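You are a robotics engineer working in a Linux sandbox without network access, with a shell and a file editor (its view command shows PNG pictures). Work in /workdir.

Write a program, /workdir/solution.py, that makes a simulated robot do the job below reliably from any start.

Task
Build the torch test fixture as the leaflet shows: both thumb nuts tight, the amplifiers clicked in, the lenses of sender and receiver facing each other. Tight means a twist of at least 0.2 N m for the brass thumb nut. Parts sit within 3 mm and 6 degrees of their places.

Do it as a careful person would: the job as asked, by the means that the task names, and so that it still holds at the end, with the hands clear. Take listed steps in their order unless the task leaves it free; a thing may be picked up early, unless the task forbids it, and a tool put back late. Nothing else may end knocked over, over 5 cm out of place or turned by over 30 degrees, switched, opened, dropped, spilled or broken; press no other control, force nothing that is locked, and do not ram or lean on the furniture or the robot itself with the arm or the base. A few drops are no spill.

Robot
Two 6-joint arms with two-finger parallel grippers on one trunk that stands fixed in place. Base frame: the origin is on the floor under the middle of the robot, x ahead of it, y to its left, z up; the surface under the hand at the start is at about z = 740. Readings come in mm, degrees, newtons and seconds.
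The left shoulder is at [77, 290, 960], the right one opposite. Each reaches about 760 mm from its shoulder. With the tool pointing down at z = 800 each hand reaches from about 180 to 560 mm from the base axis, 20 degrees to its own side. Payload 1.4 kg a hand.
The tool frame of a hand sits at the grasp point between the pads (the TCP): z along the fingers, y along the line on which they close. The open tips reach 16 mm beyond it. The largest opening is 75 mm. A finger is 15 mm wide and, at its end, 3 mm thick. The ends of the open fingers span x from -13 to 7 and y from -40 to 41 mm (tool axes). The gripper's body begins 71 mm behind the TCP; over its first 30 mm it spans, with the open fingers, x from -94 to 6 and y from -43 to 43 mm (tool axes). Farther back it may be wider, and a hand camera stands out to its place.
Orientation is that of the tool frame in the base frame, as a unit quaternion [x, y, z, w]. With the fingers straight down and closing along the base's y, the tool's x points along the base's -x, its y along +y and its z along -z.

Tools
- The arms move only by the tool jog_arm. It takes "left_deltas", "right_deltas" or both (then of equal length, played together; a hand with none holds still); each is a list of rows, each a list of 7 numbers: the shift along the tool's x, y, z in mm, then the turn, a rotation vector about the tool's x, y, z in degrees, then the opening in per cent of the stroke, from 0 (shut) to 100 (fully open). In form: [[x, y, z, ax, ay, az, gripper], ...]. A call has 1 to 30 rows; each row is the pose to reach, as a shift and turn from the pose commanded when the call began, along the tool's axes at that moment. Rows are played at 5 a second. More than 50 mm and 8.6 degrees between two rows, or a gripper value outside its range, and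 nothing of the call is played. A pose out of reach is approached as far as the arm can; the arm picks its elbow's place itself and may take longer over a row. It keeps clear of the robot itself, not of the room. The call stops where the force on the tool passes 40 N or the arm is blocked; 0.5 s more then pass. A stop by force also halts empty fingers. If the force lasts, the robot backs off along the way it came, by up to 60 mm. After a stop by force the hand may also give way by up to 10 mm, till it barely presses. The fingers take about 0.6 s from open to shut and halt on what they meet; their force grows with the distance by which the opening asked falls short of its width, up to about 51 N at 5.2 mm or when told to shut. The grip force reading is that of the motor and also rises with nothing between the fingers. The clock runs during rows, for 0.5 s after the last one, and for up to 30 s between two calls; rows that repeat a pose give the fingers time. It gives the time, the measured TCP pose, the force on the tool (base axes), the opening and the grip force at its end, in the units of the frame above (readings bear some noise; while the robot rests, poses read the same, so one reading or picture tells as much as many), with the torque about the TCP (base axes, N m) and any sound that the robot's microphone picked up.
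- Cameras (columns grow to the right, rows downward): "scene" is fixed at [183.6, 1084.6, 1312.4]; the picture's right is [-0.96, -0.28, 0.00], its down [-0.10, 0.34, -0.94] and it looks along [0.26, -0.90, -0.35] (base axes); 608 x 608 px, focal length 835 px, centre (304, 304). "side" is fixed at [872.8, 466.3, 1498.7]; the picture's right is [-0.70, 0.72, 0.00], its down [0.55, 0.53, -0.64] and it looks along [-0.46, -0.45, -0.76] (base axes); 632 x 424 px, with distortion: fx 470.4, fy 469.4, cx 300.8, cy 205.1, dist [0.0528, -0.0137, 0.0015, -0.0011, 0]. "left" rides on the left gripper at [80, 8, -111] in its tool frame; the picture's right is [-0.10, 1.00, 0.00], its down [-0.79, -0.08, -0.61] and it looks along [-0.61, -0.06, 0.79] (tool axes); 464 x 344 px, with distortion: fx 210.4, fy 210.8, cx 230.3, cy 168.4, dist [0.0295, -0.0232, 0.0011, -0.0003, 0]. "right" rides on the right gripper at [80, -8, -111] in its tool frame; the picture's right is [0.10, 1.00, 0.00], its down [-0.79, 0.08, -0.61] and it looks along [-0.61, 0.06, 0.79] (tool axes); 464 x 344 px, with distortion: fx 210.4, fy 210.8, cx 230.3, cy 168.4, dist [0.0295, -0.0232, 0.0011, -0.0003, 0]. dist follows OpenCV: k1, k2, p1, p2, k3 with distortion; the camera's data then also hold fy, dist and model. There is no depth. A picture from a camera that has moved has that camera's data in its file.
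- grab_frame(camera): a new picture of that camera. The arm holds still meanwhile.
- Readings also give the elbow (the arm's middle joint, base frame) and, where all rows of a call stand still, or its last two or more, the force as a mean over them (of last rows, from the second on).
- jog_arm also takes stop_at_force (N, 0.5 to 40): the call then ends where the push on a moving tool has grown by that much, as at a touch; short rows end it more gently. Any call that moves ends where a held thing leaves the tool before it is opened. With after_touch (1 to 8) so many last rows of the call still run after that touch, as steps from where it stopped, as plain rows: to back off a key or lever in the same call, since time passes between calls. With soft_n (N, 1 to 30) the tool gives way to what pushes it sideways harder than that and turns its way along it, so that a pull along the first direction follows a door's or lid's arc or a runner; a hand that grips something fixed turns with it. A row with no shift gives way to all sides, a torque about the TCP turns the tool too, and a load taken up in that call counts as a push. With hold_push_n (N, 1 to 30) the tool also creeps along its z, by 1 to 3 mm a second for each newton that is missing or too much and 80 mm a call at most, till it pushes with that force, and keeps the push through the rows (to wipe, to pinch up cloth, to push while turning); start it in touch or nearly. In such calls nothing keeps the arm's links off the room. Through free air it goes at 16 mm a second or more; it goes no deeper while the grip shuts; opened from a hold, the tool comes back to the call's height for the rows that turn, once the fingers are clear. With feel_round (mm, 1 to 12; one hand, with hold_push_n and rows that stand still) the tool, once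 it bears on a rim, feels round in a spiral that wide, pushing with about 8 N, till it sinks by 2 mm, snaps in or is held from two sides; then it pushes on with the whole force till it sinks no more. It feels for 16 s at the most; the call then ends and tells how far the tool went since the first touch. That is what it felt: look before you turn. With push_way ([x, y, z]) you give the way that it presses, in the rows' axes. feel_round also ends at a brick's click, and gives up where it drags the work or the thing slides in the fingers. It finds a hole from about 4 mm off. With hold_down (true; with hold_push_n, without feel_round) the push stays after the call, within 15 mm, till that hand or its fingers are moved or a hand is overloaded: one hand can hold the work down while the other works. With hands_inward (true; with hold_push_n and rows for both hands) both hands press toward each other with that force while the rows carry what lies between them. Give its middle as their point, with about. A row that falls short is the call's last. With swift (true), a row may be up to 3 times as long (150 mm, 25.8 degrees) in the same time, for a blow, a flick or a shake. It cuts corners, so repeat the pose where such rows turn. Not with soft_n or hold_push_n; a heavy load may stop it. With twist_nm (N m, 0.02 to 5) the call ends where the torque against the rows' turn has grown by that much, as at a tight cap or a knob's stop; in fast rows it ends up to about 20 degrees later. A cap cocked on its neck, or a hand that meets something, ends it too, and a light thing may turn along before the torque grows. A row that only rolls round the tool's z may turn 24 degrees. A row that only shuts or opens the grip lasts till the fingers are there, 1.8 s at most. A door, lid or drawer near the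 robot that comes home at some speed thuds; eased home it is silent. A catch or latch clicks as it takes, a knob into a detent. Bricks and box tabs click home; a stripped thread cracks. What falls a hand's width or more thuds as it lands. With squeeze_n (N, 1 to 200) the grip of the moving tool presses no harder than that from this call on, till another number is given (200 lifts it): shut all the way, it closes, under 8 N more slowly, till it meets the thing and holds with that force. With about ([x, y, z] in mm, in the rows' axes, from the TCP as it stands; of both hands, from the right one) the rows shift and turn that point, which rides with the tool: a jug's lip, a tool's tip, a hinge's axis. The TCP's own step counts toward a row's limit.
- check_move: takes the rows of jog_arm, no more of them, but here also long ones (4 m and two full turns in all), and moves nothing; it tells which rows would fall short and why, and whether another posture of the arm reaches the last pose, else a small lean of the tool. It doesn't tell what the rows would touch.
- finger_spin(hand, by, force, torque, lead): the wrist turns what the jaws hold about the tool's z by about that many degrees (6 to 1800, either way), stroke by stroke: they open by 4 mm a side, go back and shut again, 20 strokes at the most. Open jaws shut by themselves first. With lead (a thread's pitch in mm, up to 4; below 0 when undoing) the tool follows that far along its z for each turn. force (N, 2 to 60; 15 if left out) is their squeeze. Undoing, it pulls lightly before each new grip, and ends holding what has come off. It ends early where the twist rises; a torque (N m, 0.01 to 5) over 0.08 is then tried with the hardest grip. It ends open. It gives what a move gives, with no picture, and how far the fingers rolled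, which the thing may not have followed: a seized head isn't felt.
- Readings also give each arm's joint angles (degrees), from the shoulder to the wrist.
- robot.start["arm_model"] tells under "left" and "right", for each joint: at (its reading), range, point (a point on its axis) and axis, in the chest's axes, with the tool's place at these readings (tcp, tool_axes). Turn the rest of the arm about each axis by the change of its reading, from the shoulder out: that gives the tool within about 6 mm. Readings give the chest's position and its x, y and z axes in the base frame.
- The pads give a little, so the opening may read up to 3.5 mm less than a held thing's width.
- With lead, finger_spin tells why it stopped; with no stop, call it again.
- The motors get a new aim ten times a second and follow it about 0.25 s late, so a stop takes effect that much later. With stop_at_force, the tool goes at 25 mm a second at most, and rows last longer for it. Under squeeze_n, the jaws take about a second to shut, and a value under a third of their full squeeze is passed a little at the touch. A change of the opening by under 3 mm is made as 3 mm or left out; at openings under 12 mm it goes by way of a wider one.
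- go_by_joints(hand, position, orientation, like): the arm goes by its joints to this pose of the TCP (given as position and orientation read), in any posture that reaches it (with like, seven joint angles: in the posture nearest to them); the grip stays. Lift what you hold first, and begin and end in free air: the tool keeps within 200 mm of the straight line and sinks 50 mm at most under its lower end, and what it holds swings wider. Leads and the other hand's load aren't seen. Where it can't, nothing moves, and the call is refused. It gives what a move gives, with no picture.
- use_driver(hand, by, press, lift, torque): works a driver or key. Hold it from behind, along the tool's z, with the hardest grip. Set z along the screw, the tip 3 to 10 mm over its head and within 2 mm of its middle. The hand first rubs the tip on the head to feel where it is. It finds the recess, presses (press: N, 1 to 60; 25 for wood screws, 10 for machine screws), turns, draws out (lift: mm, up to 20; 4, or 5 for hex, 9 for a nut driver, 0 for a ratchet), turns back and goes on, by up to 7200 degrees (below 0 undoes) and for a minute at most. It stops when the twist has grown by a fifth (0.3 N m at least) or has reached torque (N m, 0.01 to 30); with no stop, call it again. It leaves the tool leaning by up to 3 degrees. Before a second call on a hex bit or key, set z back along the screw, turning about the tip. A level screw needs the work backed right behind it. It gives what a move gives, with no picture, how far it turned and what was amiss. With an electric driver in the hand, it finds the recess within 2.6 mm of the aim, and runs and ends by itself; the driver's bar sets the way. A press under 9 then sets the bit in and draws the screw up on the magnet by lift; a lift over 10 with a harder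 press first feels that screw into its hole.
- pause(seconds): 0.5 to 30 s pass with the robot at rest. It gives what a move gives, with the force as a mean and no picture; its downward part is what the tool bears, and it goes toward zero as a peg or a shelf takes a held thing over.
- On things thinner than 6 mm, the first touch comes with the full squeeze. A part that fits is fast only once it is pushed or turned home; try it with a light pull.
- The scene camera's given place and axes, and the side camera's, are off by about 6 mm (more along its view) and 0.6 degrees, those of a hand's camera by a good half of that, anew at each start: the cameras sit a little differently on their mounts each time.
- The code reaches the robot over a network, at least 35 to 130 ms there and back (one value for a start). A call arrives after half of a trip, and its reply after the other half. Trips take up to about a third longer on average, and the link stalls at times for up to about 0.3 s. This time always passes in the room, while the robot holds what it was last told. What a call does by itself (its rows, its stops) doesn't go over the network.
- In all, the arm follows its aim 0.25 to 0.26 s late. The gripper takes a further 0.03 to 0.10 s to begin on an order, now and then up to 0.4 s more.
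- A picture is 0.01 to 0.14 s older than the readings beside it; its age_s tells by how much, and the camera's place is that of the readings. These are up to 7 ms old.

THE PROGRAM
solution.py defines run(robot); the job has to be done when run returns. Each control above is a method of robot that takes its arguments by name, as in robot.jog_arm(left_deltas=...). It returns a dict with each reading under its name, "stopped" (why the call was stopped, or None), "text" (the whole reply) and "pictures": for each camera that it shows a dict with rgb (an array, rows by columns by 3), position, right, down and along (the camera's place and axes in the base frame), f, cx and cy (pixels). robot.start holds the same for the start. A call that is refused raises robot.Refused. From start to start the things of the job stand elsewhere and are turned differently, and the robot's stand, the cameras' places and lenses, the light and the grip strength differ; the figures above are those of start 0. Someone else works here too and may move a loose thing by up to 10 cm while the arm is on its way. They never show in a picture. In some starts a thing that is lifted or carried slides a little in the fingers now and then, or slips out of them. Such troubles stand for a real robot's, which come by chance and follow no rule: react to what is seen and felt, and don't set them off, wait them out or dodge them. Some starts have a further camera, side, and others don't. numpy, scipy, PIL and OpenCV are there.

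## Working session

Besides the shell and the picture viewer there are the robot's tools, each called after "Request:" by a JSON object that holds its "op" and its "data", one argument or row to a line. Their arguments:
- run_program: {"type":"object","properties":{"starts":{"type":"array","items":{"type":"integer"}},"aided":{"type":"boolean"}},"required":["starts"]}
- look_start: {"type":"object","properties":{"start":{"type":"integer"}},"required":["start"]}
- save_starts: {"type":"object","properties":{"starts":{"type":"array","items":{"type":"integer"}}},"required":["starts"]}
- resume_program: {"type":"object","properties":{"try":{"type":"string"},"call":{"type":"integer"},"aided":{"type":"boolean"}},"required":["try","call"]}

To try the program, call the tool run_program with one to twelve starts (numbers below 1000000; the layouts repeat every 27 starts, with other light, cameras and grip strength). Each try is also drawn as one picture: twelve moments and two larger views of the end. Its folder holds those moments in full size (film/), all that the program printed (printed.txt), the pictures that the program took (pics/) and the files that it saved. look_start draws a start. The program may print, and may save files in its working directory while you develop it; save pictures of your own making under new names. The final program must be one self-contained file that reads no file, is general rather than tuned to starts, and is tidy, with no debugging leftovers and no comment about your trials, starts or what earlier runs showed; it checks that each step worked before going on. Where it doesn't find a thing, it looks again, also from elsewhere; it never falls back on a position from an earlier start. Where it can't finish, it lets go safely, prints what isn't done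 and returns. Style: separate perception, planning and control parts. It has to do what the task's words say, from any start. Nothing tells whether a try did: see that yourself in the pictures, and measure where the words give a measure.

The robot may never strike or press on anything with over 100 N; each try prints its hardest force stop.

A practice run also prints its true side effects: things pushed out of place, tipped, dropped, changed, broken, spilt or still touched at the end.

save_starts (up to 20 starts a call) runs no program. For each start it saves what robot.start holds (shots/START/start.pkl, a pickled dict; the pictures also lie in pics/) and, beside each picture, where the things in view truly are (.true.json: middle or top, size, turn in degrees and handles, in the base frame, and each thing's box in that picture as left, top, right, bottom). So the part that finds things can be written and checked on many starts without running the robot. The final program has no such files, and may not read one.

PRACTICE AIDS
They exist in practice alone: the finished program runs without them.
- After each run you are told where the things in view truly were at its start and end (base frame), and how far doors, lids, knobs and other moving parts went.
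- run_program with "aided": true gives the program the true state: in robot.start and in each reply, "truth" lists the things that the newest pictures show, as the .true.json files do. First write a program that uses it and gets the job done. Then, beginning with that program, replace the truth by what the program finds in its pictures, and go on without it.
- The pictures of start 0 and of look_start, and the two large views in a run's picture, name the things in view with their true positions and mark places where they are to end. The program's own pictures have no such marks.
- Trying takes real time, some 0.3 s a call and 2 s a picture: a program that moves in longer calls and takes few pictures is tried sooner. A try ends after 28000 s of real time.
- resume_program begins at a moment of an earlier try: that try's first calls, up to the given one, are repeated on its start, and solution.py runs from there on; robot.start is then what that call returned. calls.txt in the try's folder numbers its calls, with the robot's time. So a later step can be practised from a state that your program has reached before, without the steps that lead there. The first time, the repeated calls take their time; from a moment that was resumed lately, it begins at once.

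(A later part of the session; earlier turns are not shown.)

View /workdir/v/a.png

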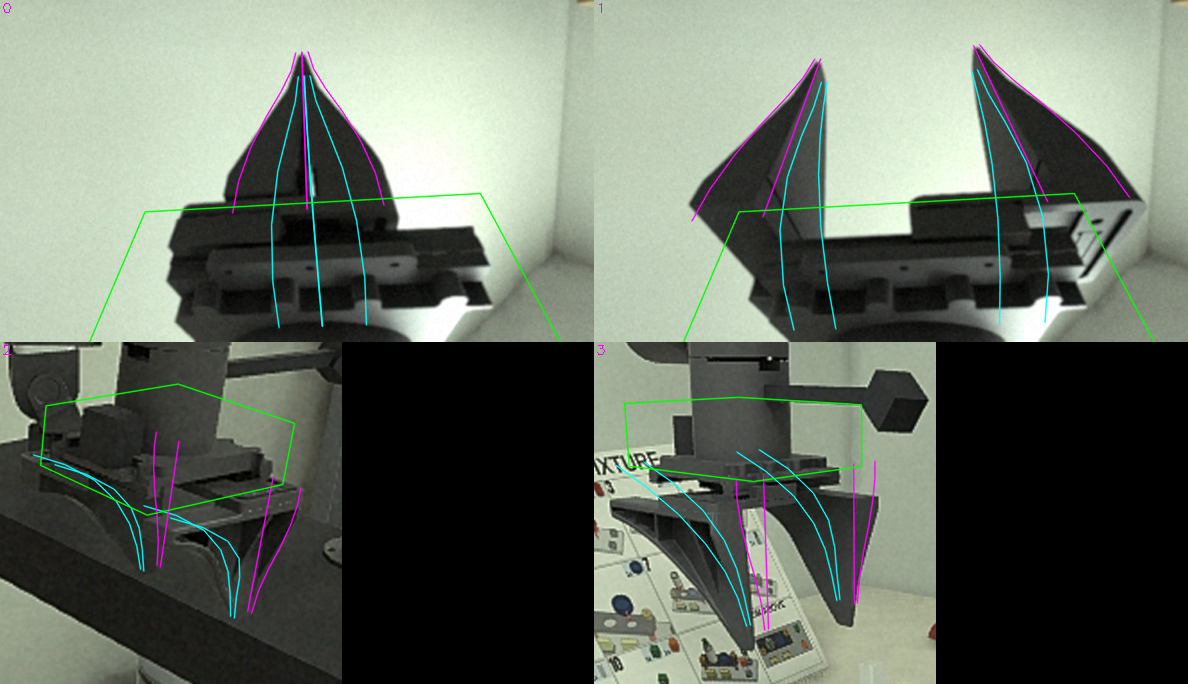

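```bash
cd /workdir && ls . src dev runs | head -120
```

```text
.:
__pycache__
dev
pics
runs
shots
solution.py
src
start0
tab.py
v

dev:
V.pkl
V1.pkl
V11.pkl
V12.pkl
V19.pkl
V2.pkl
V6.pkl
V7.pkl
a1.py
a2.py
a3.py
a4.py
a5.py
a6.py
ba.py
ba2.py
built.py
cal1.py
crops.py
dv.py
e1.py
e2.py
e3.py
fit1.py
fit2.py
geo.py
load.py
mk.sh
models.py
plot.py
xlib.py

runs:
003_start12
004_start6
005_start6
006_start3
006_start4
006_start5
007_start5
008_start1
008_start11
008_start12
008_start19
008_start6
008_start7
009_start3
009_start5
010_start3
010_start5
011_start5

src:
0_head.py
a_geometry.py
b_things.py
c_vision.py
d_arm.py
```

```bash
cd /workdir && cat src/0_head.py src/a_geometry.py src/b_things.py
```

```text
"""Builds the torch test fixture with two arms."""
import copy
import functools
import itertools
from dataclasses import dataclass, field, replace

import cv2
import numpy as np
from scipy.spatial.transform import Rotation

# ----------------------------------------------------------------------------
# Geometry: poses, solids and rays (mm and degrees)
# ----------------------------------------------------------------------------
EX, EY, EZ = np.eye(3)


def unit(v):
    v = np.asarray(v, float)
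    return v / np.maximum(np.linalg.norm(v, axis=-1, keepdims=True), 1e-12)


def turn(vector):
    """Rotation matrices of rotation vectors."""
    return Rotation.from_rotvec(np.array(vector, float), degrees=True).as_matrix()


def turn_vector(rotation):
    return Rotation.from_matrix(rotation).as_rotvec(degrees=True)


def about(axis, angle):
    """Rotation matrices about a coordinate axis (0, 1 or 2)."""
    angle = np.radians(angle)
    i, j = (axis + 1) % 3, (axis + 2) % 3
    r = np.zeros(np.shape(angle) + (3, 3))
    r[..., axis, axis] = 1
    r[..., i, i] = r[..., j, j] = np.cos(angle)
    r[..., j, i] = np.sin(angle)
    r[..., i, j] = -np.sin(angle)
    return r


def pose(position=(0, 0, 0), rotation=np.eye(3)):
    position, rotation = np.asarray(position, float), np.asarray(rotation, float)
    t = np.zeros(np.broadcast_shapes(position.shape[:-1], rotation.shape[:-2]) + (4, 4))
    t[..., :3, :3], t[..., :3, 3], t[..., 3, 3] = rotation, position, 1
    return t


def inverse(t):
    back = np.swapaxes(t[..., :3, :3], -1, -2)
    return pose(-(back @ t[..., :3, 3:])[..., 0], back)


def apply(t, points):
    return np.asarray(points, float) @ np.swapaxes(t[..., :3, :3], -1, -2) + (
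        t[:3, 3] if t.ndim == 2 else t[..., None, :3, 3])


def shifted(t, shift):
    out = np.array(t)
    out[..., :3, 3] += shift
    return out


def nudged(t, twist):
    """A pose shifted by twist[:3] and turned about its own origin by twist[3:], in outer axes."""
    return pose(t[:3, 3] + twist[:3], turn(twist[3:]) @ t[:3, :3])


def twist_between(a, b):
    rotation = b[..., :3, :3] @ np.swapaxes(a[..., :3, :3], -1, -2)
    return np.concatenate([b[..., :3, 3] - a[..., :3, 3], turn_vector(rotation)], -1)


def carry_over(offset):
    """Takes a twist about one point to the same twist about a point that lies offset from it."""
    matrix = np.eye(6)
    matrix[:3, 3:] = np.radians(np.cross(np.eye(3), offset)).T
    return matrix


def doubt_of(shift, rotation, axes=np.eye(3)):
    """The covariance of a twist, from its deviations along and about the given axes."""
    both = np.kron(np.eye(2), axes) * np.r_[np.ones(3) * shift, np.ones(3) * rotation]
    return both @ both.T


def angle_between(a, b):
    return np.degrees(np.arccos(np.clip(np.sum(unit(a) * unit(b), -1), -1, 1)))


def swing(a, b):
    """The smallest rotation that takes direction a to direction b."""
    axis = np.cross(a, b)
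    if np.linalg.norm(axis) < 1e-9:
        axis = np.cross(a, EX if abs(a[0]) < 0.9 else EY)
    return turn(unit(axis) * angle_between(a, b))


class Shape:
    """A union of boxes and cylinders, each of one material."""

    FIELDS = ("round", "axes", "centre", "half", "material")

    def __init__(self, *arrays):
        self.round, self.axes, self.centre, self.half, self.material = arrays

    def __len__(self):
        return len(self.round)

    def __add__(self, other):
        return Shape(*(np.concatenate([getattr(self, f), getattr(other, f)]) for f in self.FIELDS))

    def __getitem__(self, which):
        return Shape(*(getattr(self, f)[which] for f in self.FIELDS))

    def at(self, t):
        return Shape(self.round, t[:3, :3] @ self.axes, apply(t, self.centre), self.half, self.material)

    def cast(self, origin, rays):
        """Distance to, and index of, the first solid on each unit ray (inf and -1 for none)."""
        offset = self.centre - origin
        miss = np.sum(offset ** 2, 1) - (rays @ offset.T) ** 2
        ray, solid = np.nonzero(miss < np.sum(self.half ** 2, 1))
        o = -np.einsum("mi,mij->mj", offset, self.axes)[solid]
        d = np.einsum("ni,nij->nj", rays[ray], self.axes[solid])
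        d[np.abs(d) < 1e-9] = 1e-9
        half = self.half[solid]
        near, far = (-np.sign(d) * half - o) / d, (np.sign(d) * half - o) / d
        a = d[:, 0] ** 2 + d[:, 1] ** 2
        b = (o[:, 0] * d[:, 0] + o[:, 1] * d[:, 1]) / a
        square = b ** 2 - (o[:, 0] ** 2 + o[:, 1] ** 2 - half[:, 0] ** 2) / a
        root, curved = np.sqrt(np.abs(square)), self.round[solid]
        enter = np.where(curved, np.maximum(-b - root, near[:, 2]), near.max(1))
        leave = np.where(curved, np.minimum(-b + root, far[:, 2]), far.min(1))
        hits = np.flatnonzero((enter < leave) & (enter > 0) & (~curved | (square > 0)))
        hits = hits[np.argsort(-enter[hits])]
        depth, index = np.full(len(rays), np.inf), np.full(len(rays), -1)
        depth[ray[hits]], index[ray[hits]] = enter[hits], solid[hits]
        return depth, index

    def distance(self, points, limit=60.0):
        """Signed distance from each point to the shape, up to a limit."""
        flat = points.reshape(-1, 3)
        best = np.full(len(flat), limit)
        for curved, axes, centre, half in zip(self.round, self.axes, self.centre, self.half):
            reach = np.abs(axes) @ half + limit
            near = np.flatnonzero(np.abs(flat[:, 2] - centre[2]) < reach[2])
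            offset = flat[near] - centre
            close = (np.abs(offset[:, 0]) < reach[0]) & (np.abs(offset[:, 1]) < reach[1])
            near, local = near[close], np.abs(offset[close] @ axes)
            if curved:
                local[:, 0], local[:, 1] = np.hypot(local[:, 0], local[:, 1]), -1e3
            out = local - half
            gap = np.sqrt(np.sum(np.maximum(out, 0) ** 2, 1)) + np.minimum(out.max(1, initial=-1e3), 0)
            best[near] = np.minimum(best[near], gap)
        return best.reshape(points.shape[:-1])

    def lowest(self):
        upward = np.abs(self.axes[:, 2]) * self.half
        drop = np.where(self.round, np.hypot(upward[:, 0], upward[:, 1]) + upward[:, 2], upward.sum(1))
        return np.min(self.centre[:, 2] - drop)

    def skin(self, rings=3):
        """Points on rings round each solid."""
        angle = np.radians(np.arange(0, 360, 45))
        circle = np.c_[np.cos(angle), np.sin(angle)]
        points = []
        for curved, axes, centre, half in zip(self.round, self.axes, self.centre, self.half):
            ring = circle if curved else np.round(circle)
            local = [np.c_[ring, np.full(len(ring), z)] for z in np.linspace(-1, 1, rings)]
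            points.append(np.concatenate(local) * half @ axes.T + centre)
        return np.concatenate(points)

    def outline(self, eye, spacing):
        """Points, tangents and solid indices along all that could be an edge when seen from eye.

        The spacing is an angle in radians."""
        points, tangents, owners = [], [], []
        for i, (curved, axes, centre, half) in enumerate(zip(self.round, self.axes, self.centre, self.half)):
            local_eye = (eye - centre) @ axes
            step = spacing * max(np.linalg.norm(local_eye), 100.0)
            p, t = (rim_lines if curved else box_lines)(half, local_eye, step)
            points.append(p @ axes.T + centre)
            tangents.append(t @ axes.T)
            owners.append(np.full(len(p), i))
        return np.concatenate(points), np.concatenate(tangents), np.concatenate(owners)


def spread(half_length, step):
    count = int(2 * half_length / step + 0.4)
    return (np.arange(count) - (count - 1) / 2) * (2 * half_length / (count + 0.6))


def box_lines(half, eye, step):
    points, tangents = [np.zeros((0, 3))], [np.zeros((0, 3))]
    for axis in range(3):
        i, j = (axis + 1) % 3, (axis + 2) % 3
        along = spread(half[axis], step)
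        for a, b in ((1, 1), (1, -1), (-1, 1), (-1, -1)):
            if (a * eye[i] > half[i]) != (b * eye[j] > half[j]):
                p = np.empty((len(along), 3))
                p[:, axis], p[:, i], p[:, j] = along, a * half[i], b * half[j]
                points.append(p)
                tangents.append(np.tile(np.eye(3)[axis], (len(p), 1)))
    return np.concatenate(points), np.concatenate(tangents)


def rim_lines(half, eye, step):
    radius, height = half[0], half[2]
    angle = np.linspace(0, 2 * np.pi, max(int(2 * np.pi * radius / step), 6), endpoint=False)
    out = np.c_[np.cos(angle), np.sin(angle), 0 * angle]
    facing = out @ eye > radius
    points, tangents = [], []
    for end in (1, -1):
        rim = out[facing != (end * eye[2] > height)]
        points.append(rim * radius + EZ * end * height)
        tangents.append(np.c_[-rim[:, 1], rim[:, 0], rim[:, 2]])
    away = np.hypot(eye[0], eye[1])
    for side in (1, -1) if away > radius * 1.05 else ():
        a = np.arctan2(eye[1], eye[0]) + side * np.arccos(radius / away)
        along = spread(height, step)
        points.append(np.outer(along, EZ) + [radius * np.cos(a), radius * np.sin(a), 0])
        tangents.append(np.tile(EZ, (len(along), 1)))
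    return np.concatenate(points), np.concatenate(tangents)


def solid(curved, centre, half, material, axes=np.eye(3)):
    return Shape(np.array([curved]), np.array([axes], float), np.array([centre], float),
                 np.array([half], float), np.array([MATERIAL[material]]))


def box(x, y, length, width, low, high, material):
    return solid(False, (x, y, (low + high) / 2), (length / 2, width / 2, (high - low) / 2), material)


def cylinder(x, y, diameter, low, high, material):
    return solid(True, (x, y, (low + high) / 2), (diameter / 2, diameter / 2, (high - low) / 2), material)


def frame(x, y, length, width, wall, low, high, material):
    """Four walls round an opening of the given length and width."""
    return union([box(x + s * (length + wall) / 2, y, wall, width + 2 * wall, low, high, material) for s in (1, -1)]
                 + [box(x, y + s * (width + wall) / 2, length + 2 * wall, wall, low, high, material) for s in (1, -1)])


def union(shapes):
    return functools.reduce(Shape.__add__, shapes)
# ----------------------------------------------------------------------------
# The things of the job, in the fixture's frame: origin under the middle of the base, x away from the robot
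# ----------------------------------------------------------------------------
COLOURS = dict(room=(0, 0, 0), table=(190, 190, 165), mat=(105, 105, 110), cradle=(105, 105, 110),
               base=(155, 160, 160), black=(45, 45, 45), plate=(60, 60, 60), hole=(20, 20, 20), steel=(170, 170, 170),
               red=(180, 55, 45), brass=(150, 115, 30), orange=(215, 115, 45), green=(60, 135, 70),
               yellow=(200, 200, 85), blue=(45, 70, 125), white=(215, 215, 210), glass=(165, 170, 180),
               bore=(100, 100, 100))
MATERIAL = {name: i for i, name in enumerate(COLOURS)}
VIVID = ("red", "brass", "orange", "green", "yellow", "blue")


def expected_step(inner, outer):
    """The colour step at an edge between two materials: weights for a signed step, or one for a step of any sign."""
    step = np.subtract(COLOURS[inner], COLOURS[outer], dtype=float)
    if inner == outer or inner == "room":
        return np.zeros(4)
    if inner in VIVID or outer in VIVID:
        return np.r_[unit(step - step.mean()) * 1.2, 0]
    if inner == "glass":
        return np.r_[[-1.2, -0.6, 1.8] if outer == "table" else [0.5, 0.5, 0.5], 0]
    if {inner, outer} & {"steel", "white"}:
        return np.array([0, 0, 0, 0.58])
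    return np.r_[unit(step) * 0.58 * (np.linalg.norm(step) > 20 and outer != "room"), 0]


CONTRAST = np.array([[expected_step(inner, outer) for outer in COLOURS] for inner in COLOURS])
TABLE_TOP, MAT_TOP, BASE_TOP = 740.0, 748.0, 762.0
SOCKETS = ((-32.8, -100.3), (33.3, -100.3))
SLOTS = ((-41.8, 15.0), (-41.8, 85.0))
SHORT_STUDS, LONG_STUDS = ((-2.0, -35.0), (32.0, 115.0)), ((-2.0, 115.0), (32.0, -35.0))
SOCKET_TOP, SLOT_TOP, SHORT_STUD_TOP, LONG_STUD_TOP = 776.1, 768.0, 793.0, 805.0
TABLE = box(250, 0, 1000, 1700, 700, TABLE_TOP, "table")
LANDMARKS = union(
    [box(-60, 0, 279.8, 579.8, TABLE_TOP, MAT_TOP, "mat"), box(0, 0, 111.9, 269.9, MAT_TOP, BASE_TOP - 0.1, "cradle"),
     box(0, 0, 112, 270, BASE_TOP - 0.1, BASE_TOP, "base")]
    + [frame(x, y, 19, 19, 4, BASE_TOP, SOCKET_TOP, "black") for x, y in SOCKETS]
    + [frame(x, y, 15, 41, 3, BASE_TOP, SLOT_TOP, "black") for x, y in SLOTS])
FITTINGS = union(
    [cylinder(x, y, 5, BASE_TOP, SHORT_STUD_TOP, "steel") for x, y in SHORT_STUDS]
    + [cylinder(x, y, 5, BASE_TOP, LONG_STUD_TOP, "steel") for x, y in LONG_STUDS]
    + [box(39, y, 25, 25, MAT_TOP, 755, "cradle") for y in (-253, -199)]
    + [box(-150, y, 66, 12, MAT_TOP, 760, "cradle") for y in (-55, 55)])
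```

```bash
cd /workdir && cat src/c_vision.py src/d_arm.py
```

```text
# ----------------------------------------------------------------------------
# Perception: pictures and the edges of known solids in them
# ----------------------------------------------------------------------------
class View:
    """A picture with its lens and the camera's pose (x right, y down, z along)."""

    def __init__(self, picture, balance=np.ones(3)):
        self.raw = np.asarray(picture["rgb"])[..., :3]
        self.height, self.width = self.raw.shape[:2]
        self.focal = np.array([picture["f"], picture.get("fy", picture["f"])], float)
        self.middle = np.array([picture["cx"], picture["cy"]], float)
        self.lens = np.array(picture.get("dist", np.zeros(5)), float)
        self.given = pose(picture["position"], Rotation.from_matrix(
            np.stack([picture["right"], picture["down"], picture["along"]], 1)).as_matrix())
        self.pose, self.doubt = self.given, doubt_of(0.01, 0.01)
        self.free = np.ones((self.height, self.width), np.uint8)
        self.set_balance(balance)

    def set_balance(self, balance):
        self.balance = balance
        balanced = self.raw.astype(np.float32) * balance.astype(np.float32)
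        self.image = cv2.GaussianBlur(balanced, (0, 0), 0.5)
        self.light = cv2.GaussianBlur((balanced / 128) ** 2.2, (0, 0), 0.5)

    @property
    def eye(self):
        return self.pose[:3, 3]

    def depth(self, points):
        return (points - self.eye) @ self.pose[:3, 2]

    def project(self, points):
        local = (np.asarray(points, float) - self.eye) @ self.pose[:3, :3]
        depth = np.maximum(local[..., 2], 1e-3)
        x, y = np.clip(local[..., 0] / depth, -9, 9), np.clip(local[..., 1] / depth, -9, 9)
        k1, k2, p1, p2, k3 = self.lens
        r2 = np.minimum(x * x + y * y, 2.2)
        radial = 1 + r2 * (k1 + r2 * (k2 + r2 * k3))
        bent = np.stack([x * radial + 2 * p1 * x * y + p2 * (r2 + 2 * x * x),
                         y * radial + 2 * p2 * x * y + p1 * (r2 + 2 * y * y)], -1)
        return bent * self.focal + self.middle

    def rays(self, pixels):
        matrix = np.array([[self.focal[0], 0, self.middle[0]], [0, self.focal[1], self.middle[1]], [0, 0, 1]])
        flat = cv2.undistortPoints(np.asarray(pixels, float).reshape(-1, 1, 2), matrix, self.lens)[:, 0]
        return unit(np.c_[flat, np.ones(len(flat))]) @ self.pose[:3, :3].T

    def on_level(self, pixels, height):
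        rays = self.rays(pixels)
        return self.eye + rays * ((height - self.eye[2]) / np.minimum(rays[:, 2], -1e-3))[:, None]

    def shows(self, pixels, border=2):
        """Whether pixels lie in the picture and clear of the camera's own gripper."""
        u, v = np.round(pixels[..., 0]).astype(int), np.round(pixels[..., 1]).astype(int)
        inside = (u >= border) & (v >= border) & (u < self.width - border) & (v < self.height - border)
        return inside & (self.free[np.clip(v, 0, self.height - 1), np.clip(u, 0, self.width - 1)] > 0)

    def sample(self, pixels, image=None):
        image = self.image if image is None else image
        flat = pixels.reshape(-1, 2).astype(np.float32)
        padded = np.zeros((len(flat) // 1024 + 1, 1024, 2), np.float32)
        padded.reshape(-1, 2)[:len(flat)] = flat
        values = cv2.remap(image, padded, None, cv2.INTER_LINEAR, borderMode=cv2.BORDER_REPLICATE)
        return values.reshape((-1,) + image.shape[2:])[:len(flat)].reshape(pixels.shape[:-1] + image.shape[2:])


@dataclass
class Edges:
    """Points on a shape's outline, with the colour step that each should show in the picture."""
    points: np.ndarray
    across: np.ndarray
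    contrast: np.ndarray
    found: np.ndarray = None
    weight: np.ndarray = None

    def __len__(self):
        return len(self.points)

    def moved(self, t):
        return replace(self, points=apply(t, self.points), across=self.across @ t[:3, :3].T)


def visible_edges(view, shape, others=None, spacing=3.0):
    """The edges of shape that the view shows, given the other solids round it."""
    scene = shape if others is None else shape + others
    points, tangents, owner = shape.outline(view.eye, spacing / view.focal[0])
    keep = view.shows(view.project(points)) & (view.depth(points) > 30)
    points, tangents, owner = points[keep], tangents[keep], owner[keep]
    rays, distance = unit(points - view.eye), np.linalg.norm(points - view.eye, axis=1)
    side = unit(np.cross(rays, tangents))
    step = side * 0.35 / view.focal[0]
    depth, index = scene.cast(view.eye, unit(np.r_[rays - step, rays + step]))
    depth, index = depth.reshape(2, -1), index.reshape(2, -1)
    slack = 1.0 + distance * 0.01
    own = (index == owner) & (np.abs(depth - distance) < 4 * slack)
    flip = own[1] & ~own[0]
    side[flip] *= -1
    beyond_index, beyond_depth = np.where(flip, index[0], index[1]), np.where(flip, depth[0], depth[1])
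    inner = shape.material[owner]
    outer = np.where(beyond_index >= 0, scene.material[beyond_index], MATERIAL["room"])
    keep = (own[0] != own[1]) & (beyond_depth > distance - slack) & (CONTRAST[inner, outer].any(1))
    return Edges(points[keep], side[keep], CONTRAST[inner[keep], outer[keep]])


def edge_normals(view, edges):
    """The edges' pixels, their outward normals there, and the pixel shift along these per mm in space."""
    pixels = view.project(edges.points)
    local = view.project(edges.points[:, None] + np.eye(3) * 0.1) - pixels[:, None]
    tangent = np.einsum("nij,ni->nj", local, np.cross(edges.across, unit(edges.points - view.eye)))
    normal = unit(tangent[:, ::-1] * [1, -1])
    normal *= np.sign(np.einsum("nij,ni,nj->n", local, edges.across, normal))[:, None]
    return pixels, normal, np.einsum("nij,nj->ni", local, normal) * 10


def edge_profiles(view, edges, pixels, normal, reach):
    """How strongly the expected colour step shows at each half pixel along the normals; 1 is a clear edge."""
    offsets = np.arange(-reach - 1, reach + 1.01, 0.5)
    line = pixels[:, None] + normal[:, None] * offsets[:, None]
    sideways = (normal[:, ::-1] * [1, -1])[:, None]
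    colours = sum(view.sample(line + s * sideways, view.light) for s in (-1, 0, 1)) / 3
    step = colours[:, :-3] - colours[:, 3:]
    slope = np.where(edges.contrast[:, 3:] > 0, np.linalg.norm(step, axis=2) * edges.contrast[:, 3:],
                     np.einsum("nkc,nc->nk", step, edges.contrast[:, :3]))
    level = colours.mean((1, 2))[:, None] + 0.1
    clear = view.shows(line, 0)
    return (offsets[:-3] + offsets[3:]) / 2, slope / level / 0.26 * (clear[:, :-3] & clear[:, 3:])


def peaks_of(slope):
    inner = slope[:, 1:-1]
    return inner * ((inner >= slope[:, :-2]) & (inner > slope[:, 2:]) & (np.minimum(slope[:, :-2], slope[:, 2:]) > 0))


def match_edges(view, edges, reach):
    """Look for each edge within reach pixels of where it should be."""
    pixels, normal, _ = edge_normals(view, edges)
    offsets, slope = edge_profiles(view, edges, pixels, normal, reach)
    strength = peaks_of(slope)
    best = np.argmax(np.sqrt(strength) * np.exp(-0.5 * (offsets[1:-1] / reach) ** 2), 1)
    rows = np.arange(len(edges))
    before, top, after = (slope[rows, best + k] for k in range(3))
    fine = 0.25 * (after - before) / np.maximum(2 * top - before - after, 1e-6)
    edges.found = pixels + normal * (offsets[best + 1] + np.clip(fine, -0.25, 0.25))[:, None]
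    edges.weight = np.clip((strength[rows, best] - 0.15) / 0.85, 0, 1)
    return edges


def edge_jacobian(edges, gradient, centre):
    return np.c_[gradient, np.radians(np.cross(edges.points - centre, gradient))]


def edge_equations(view, edges, centre, scale):
    """Normal equations for the twist (mm, degrees about centre) that takes the edges to where they were found."""
    pixels, normal, gradient = edge_normals(view, edges)
    error = np.sum((edges.found - pixels) * normal, 1)
    weight = edges.weight / (1 + (error / scale) ** 2) ** 2
    jacobian = edge_jacobian(edges, gradient, centre)
    return jacobian.T * weight @ jacobian / scale ** 2, jacobian.T * weight @ error / scale ** 2, weight


@dataclass
class Fit:
    """A pose found in pictures, what the edges tell about it, and how many of those expected were seen."""
    pose: np.ndarray
    information: np.ndarray
    seen: float
    expected: int

    @property
    def share(self):
        return self.seen / (self.expected + 5)


def align(views, shape, guess, doubt, others=None, reaches=(6, 4, 2.5, 1.5), start=None, spacing=3.0):
    """Move a shape from its guessed pose until its edges lie on those in the views.

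    Each view may be off by its own doubt, so each gets a slack of its own."""
    current, trust = guess if start is None else start, np.linalg.inv(doubt)
    slack = np.zeros((len(views), 6))
    levers = [carry_over(guess[:3, 3] - view.eye) for view in views]
    give = [lever @ view.doubt @ lever.T for lever, view in zip(levers, views)]
    for reach in reaches:
        places = [nudged(current, s) for s in slack]
        matched = [match_edges(view, visible_edges(view, shape.at(place), others, spacing), reach).moved(inverse(place))
                   for view, place in zip(views, places)]
        for _ in range(2):
            terms, seen = [], 0.0
            for view, edges, s, g in zip(views, matched, slack, give):
                place = nudged(current, s)
                matrix, vector, weight = edge_equations(view, edges.moved(place), place[:3, 3], 0.45 + 0.33 * reach)
                softened = np.linalg.inv(np.eye(6) + matrix @ g)
                terms.append((softened @ matrix, softened @ (vector + matrix @ s)))
                seen += weight.sum()
            information = sum(matrix for matrix, _ in terms)
            step = np.linalg.solve(information + trust,
                                   sum(vector for _, vector in terms) - trust @ twist_between(guess, current))
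            slack = np.array([g @ (vector - matrix @ step) for g, (matrix, vector) in zip(give, terms)])
            current = nudged(current, step)
    return Fit(current, information, seen, sum(map(len, matched)))


def search(view, shape, guess, doubt, others, reach, keep=3):
    """A few promising poses to start from, for a shape that may lie up to reach pixels off."""
    edges = visible_edges(view, shape.at(guess), others, 7.0)
    if len(edges) < 10:
        return [guess]
    pixels, normal, gradient = edge_normals(view, edges)
    offsets, slope = edge_profiles(view, edges, pixels, normal, reach)
    strength = np.clip(peaks_of(slope), 0, 1).astype(np.float32)
    jacobian, root = edge_jacobian(edges, gradient, guess[:3, 3]), np.linalg.cholesky(doubt)
    random, rows = np.random.default_rng(0), np.arange(len(edges))
    best = np.zeros((1, 6))
    for scatter, blur, count in ((1.2, 3.0, 3000), (0.3, 1.8, 1200), (0.12, 1.0, 1200)):
        smooth = cv2.GaussianBlur(strength, (0, 1), 2 * blur) * 5 * blur
        draws = best[np.arange(count) % len(best)] + scatter * random.normal(size=(count, 6))
        columns = np.round((draws @ root.T @ jacobian.T - offsets[1]) * 2).astype(int)
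        inside = (columns >= 0) & (columns < smooth.shape[1])
        score = np.sum(np.minimum(smooth, 1)[rows, columns * inside] * inside, 1) - 0.5 * np.sum(draws ** 2, 1)
        best = draws[np.argsort(-score)[:24]]
    return [nudged(guess, root @ draw) for draw in best[::len(best) // keep]]


def locate_camera(view, landmarks, others, doubt):
    """Where the camera stands, from the landmarks in its picture; the fit's pose is the camera's."""
    origin = pose(view.eye)
    shape, exact = landmarks.at(inverse(origin)), copy.copy(view)
    exact.doubt = doubt_of(0.001, 0.001)
    blur = view.focal[0] * (np.sqrt(np.trace(doubt[:3, :3])) / 250 + np.radians(np.sqrt(np.trace(doubt[3:, 3:]))))
    starts = search(exact, shape, origin, doubt, others, min(int(2.2 * blur), 45)) if blur > 3.5 else [origin]
    fit = max((align([exact], shape, origin, doubt, others, (5, 3, 1.5), start, 4.0) for start in starts),
              key=lambda f: f.seen)
    return replace(fit, pose=origin @ inverse(fit.pose) @ view.pose)
# ----------------------------------------------------------------------------
# The arm: six joints (yaw, shoulder, elbow, pitch, sway, roll), the same way round for both hands
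# ----------------------------------------------------------------------------
HANDS = {"left": 1, "right": -1}
UPPER_ARM, FOREARM, ELBOW_BEND, WRIST_LINK = 264.0, 252.24, 13.76, 74.0
WRIST_TO_TCP = np.array([44.0, 0.0, 166.3])
JOINT_LOW = np.array([-100.0, -60, 24, -84, -84, -114])
JOINT_HIGH = np.array([100.0, 112, 168, 85, 84, 114])
STIFFNESS = np.radians([80.0, 80, 80, 10, 10, 10])
DOWN = np.diag([-1.0, 1, -1])


def foot(hand):
    return np.array([60.0, 300.0 * HANDS[hand], 960.0])


def chain(q):
    """A point on each joint's axis, the axes, and the tool's pose, seen from the arm's foot."""
    q = np.asarray(q, float)
    yaw = about(2, q[..., 0])
    shoulder = yaw[..., 0] * 20
    elbow = shoulder + (yaw @ about(1, q[..., 1]))[..., 2] * UPPER_ARM
    pitch_point = elbow + (yaw @ about(1, q[..., 1] + q[..., 2] - ELBOW_BEND))[..., 2] * FOREARM
    pitched = yaw @ about(1, q[..., 1] + q[..., 2] + q[..., 3])
    wrist = pitch_point + pitched[..., 2] * WRIST_LINK
    tool = pitched @ about(0, q[..., 4]) @ about(2, q[..., 5])
    points = np.stack([0 * wrist, shoulder, elbow, pitch_point, wrist, wrist], -2)
    axes = np.stack([yaw[..., 2], yaw[..., 1], yaw[..., 1], yaw[..., 1], pitched[..., 0], tool[..., 2]], -2)
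    return points, axes, pose(wrist + tool @ WRIST_TO_TCP, tool)


def tool_at(q):
    return chain(q)[2]


def joints_for(tool):
    """The posture for each tool pose; a pose that is too far gives a straight elbow."""
    wrist = tool[..., :3, 3] - tool[..., :3, :3] @ WRIST_TO_TCP
    yaw = np.degrees(np.arctan2(wrist[..., 1], wrist[..., 0]))
    m = about(2, -yaw) @ tool[..., :3, :3]
    pitch = np.arctan2(m[..., 0, 2], m[..., 2, 2]) % (2 * np.pi)
    out = np.hypot(wrist[..., 0], wrist[..., 1]) - 20 - WRIST_LINK * np.sin(pitch)
    up = wrist[..., 2] - WRIST_LINK * np.cos(pitch)
    bend = np.arccos(np.clip((out ** 2 + up ** 2 - UPPER_ARM ** 2 - FOREARM ** 2) / (2 * UPPER_ARM * FOREARM), -1, 1))
    shoulder = np.degrees(np.arctan2(out, up) - np.arctan2(FOREARM * np.sin(bend), UPPER_ARM + FOREARM * np.cos(bend)))
    elbow = np.degrees(bend) + ELBOW_BEND
    return np.stack([yaw, shoulder, elbow, np.degrees(pitch) - shoulder - elbow,
                     np.degrees(np.arcsin(np.clip(-m[..., 1, 2], -1, 1))),
                     np.degrees(np.arctan2(m[..., 1, 0], m[..., 1, 1]))], -1)


def joint_room(q):
    """Degrees left to the nearest joint limit."""
    return np.minimum(q - JOINT_LOW, JOINT_HIGH - q).min(-1)


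def jacobian(q, point=None):
    """Shift of a point on the tool (mm) and turn of the tool (degrees) for a degree of each joint."""
    points, axes, tool = chain(q)
    point = tool[:3, 3] if point is None else point
    return np.c_[np.radians(np.cross(axes, point - points)), axes].T


def weight_torque(q):
    """The torque of the arm's own weight on each joint, roughly (N m)."""
    points, axes, tool = chain(q)
    centres = np.array([points[0], points[1:3].mean(0), points[2:4].mean(0), points[3:5].mean(0),
                        points[4] + 20 * tool[:3, 2], points[4] + 70 * tool[:3, 2] + 3 * tool[:3, 0]])
    carried = np.triu(np.tile([0, 1.47, 0.98, 0.47, 0.4, 0.6], (6, 1)))
    moments = np.cross(centres[None] - points[:, None], -0.00981 * EZ) * carried[..., None]
    return np.sum(moments.sum(1) * axes, 1)


def read_joints(hand, reply):
    """The posture from all readings of a reply together, finer than the joint readings alone."""
    angles, side = reply[hand + "_joint angles"], -HANDS[hand]
    q = np.array([side * angles[0], angles[1], angles[3], angles[4], side * (angles[5] - 90), side * angles[6]])
    points, _, tool = chain(q)
    read = pose(reply[hand + "_position"] - foot(hand), Rotation.from_quat(reply[hand + "_orientation"]).as_matrix())
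    elbow = jacobian(q, points[2])[:3] * [1, 1, 0, 0, 0, 0]
    rows = np.r_[np.eye(6) / 0.04, jacobian(q) / np.repeat([0.12, 0.06], 3)[:, None], elbow / 0.3]
    errors = np.r_[np.zeros(6), twist_between(tool, read) / np.repeat([0.12, 0.06], 3),
                   (reply[hand + "_elbow"] - foot(hand) - points[2]) / 0.3]
    return q + np.linalg.lstsq(rows, errors, rcond=None)[0]


class Calibration:
    """Where a hand truly is in the fixture's frame, learnt from the places at which its camera was seen to stand."""

    OFFSET, FLEX, PLAY, STAND, MOUNT = (slice(6 * i, 6 * i + 6) for i in range(5))
    SPREAD = np.r_[[2.2] * 6, 1e-3, 0.08, 0.12, 0.4, 0.4, 1e-3, 0.15, 0.04, 0.04, 0.04, 0.1, 0.1,
                   15, 15, 5, 0.3, 0.3, 1.0, 2.5, 2.5, 2.5, 0.3, 0.3, 0.3]
    WANDER = np.array([0.12, 0.07, 0.07, 0.12, 0.12, 0.12])

    def __init__(self, stand, mount):
        self.first_stand, self.first_mount = stand, mount
        self.expected, self.spread = np.zeros(30), self.SPREAD.copy()
        self.values, self.covariance = np.zeros(30), np.diag(self.spread ** 2)
        self.records, self.drift, self.anchor = [], np.zeros(6), np.zeros(6)

    @property
    def stand(self):
        return nudged(self.first_stand, self.values[self.STAND])

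    @property
    def mount(self):
        return nudged(self.first_mount, self.values[self.MOUNT])

    def bend(self, torque, heading):
        return self.values[self.OFFSET] + self.values[self.FLEX] * torque + self.values[self.PLAY] * heading

    def modelled_camera(self, q, torque, heading):
        return self.stand @ tool_at(q + self.bend(torque, heading)) @ self.mount

    def camera(self, q, heading):
        nearness = np.exp(-np.sum((q - self.anchor) ** 2) / 25 ** 2)
        return nudged(self.modelled_camera(q, weight_torque(q), heading), self.drift * nearness)

    def tool(self, q, heading):
        return self.camera(q, heading) @ inverse(self.mount)

    def jacobian(self, q, point):
        """The twist about a point of the fixture's frame for a degree of each joint."""
        stand = self.stand
        return np.kron(np.eye(2), stand[:3, :3]) @ jacobian(q + self.values[self.OFFSET], apply(inverse(stand), point))

    def rough_joints(self, tools):
        return joints_for(inverse(self.stand) @ tools) - self.bend(np.array([0, 8, 5, 0.5, 0, 0]), 0)

    def joints(self, tool, heading):
        q = self.rough_joints(tool)
        for _ in range(3):
            q = q + self.rough_joints(tool) - self.rough_joints(self.tool(q, heading))
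        return q

    def sensitivity(self, q, heading):
        """How the camera's pose changes with each value, and the doubt that no value explains."""
        camera = self.camera(q, heading)
        joints = self.jacobian(q, camera[:3, 3])
        slopes = np.c_[joints, joints * weight_torque(q), joints * heading,
                       carry_over(camera[:3, 3] - self.stand[:3, 3]),
                       np.kron(np.eye(2), (camera @ inverse(self.mount))[:3, :3])]
        return slopes, joints * self.WANDER ** 2 @ joints.T + doubt_of(0.3, 0.05)

    def doubt(self, q, heading):
        slopes, floor = self.sensitivity(q, heading)
        return slopes @ self.covariance @ slopes.T + floor

    def set_mount(self, shift):
        self.expected[self.MOUNT][:3], self.spread[self.MOUNT][:3] = shift, 0.8

    def learn(self, q, heading, fit):
        slopes, floor = self.sensitivity(q, heading)
        weight = np.linalg.solve(np.eye(6) + fit.information @ floor, fit.information)
        self.records.append((q, weight_torque(q), heading, fit.pose, weight, slopes))
        postures, torques, headings, seen, weights, slopes = map(np.array, zip(*self.records))
        for _ in range(4):
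            errors = twist_between(self.modelled_camera(postures, torques, headings), seen)
            misfit = np.einsum("ni,nij,nj->n", errors, weights, errors)
            trusted = weights / (1 + misfit / max(15.0, 3 * np.median(misfit)))[:, None, None]
            weighted = np.einsum("nij,nik->njk", slopes, trusted)
            self.covariance = np.linalg.inv(np.einsum("njk,nkl->jl", weighted, slopes) + np.diag(self.spread ** -2.0))
            self.values = self.values + self.covariance @ (
                np.einsum("njk,nk->j", weighted, errors) + (self.expected - self.values) / self.spread ** 2)
        self.drift, self.anchor = twist_between(self.modelled_camera(q, torques[-1], heading), fit.pose), q
```

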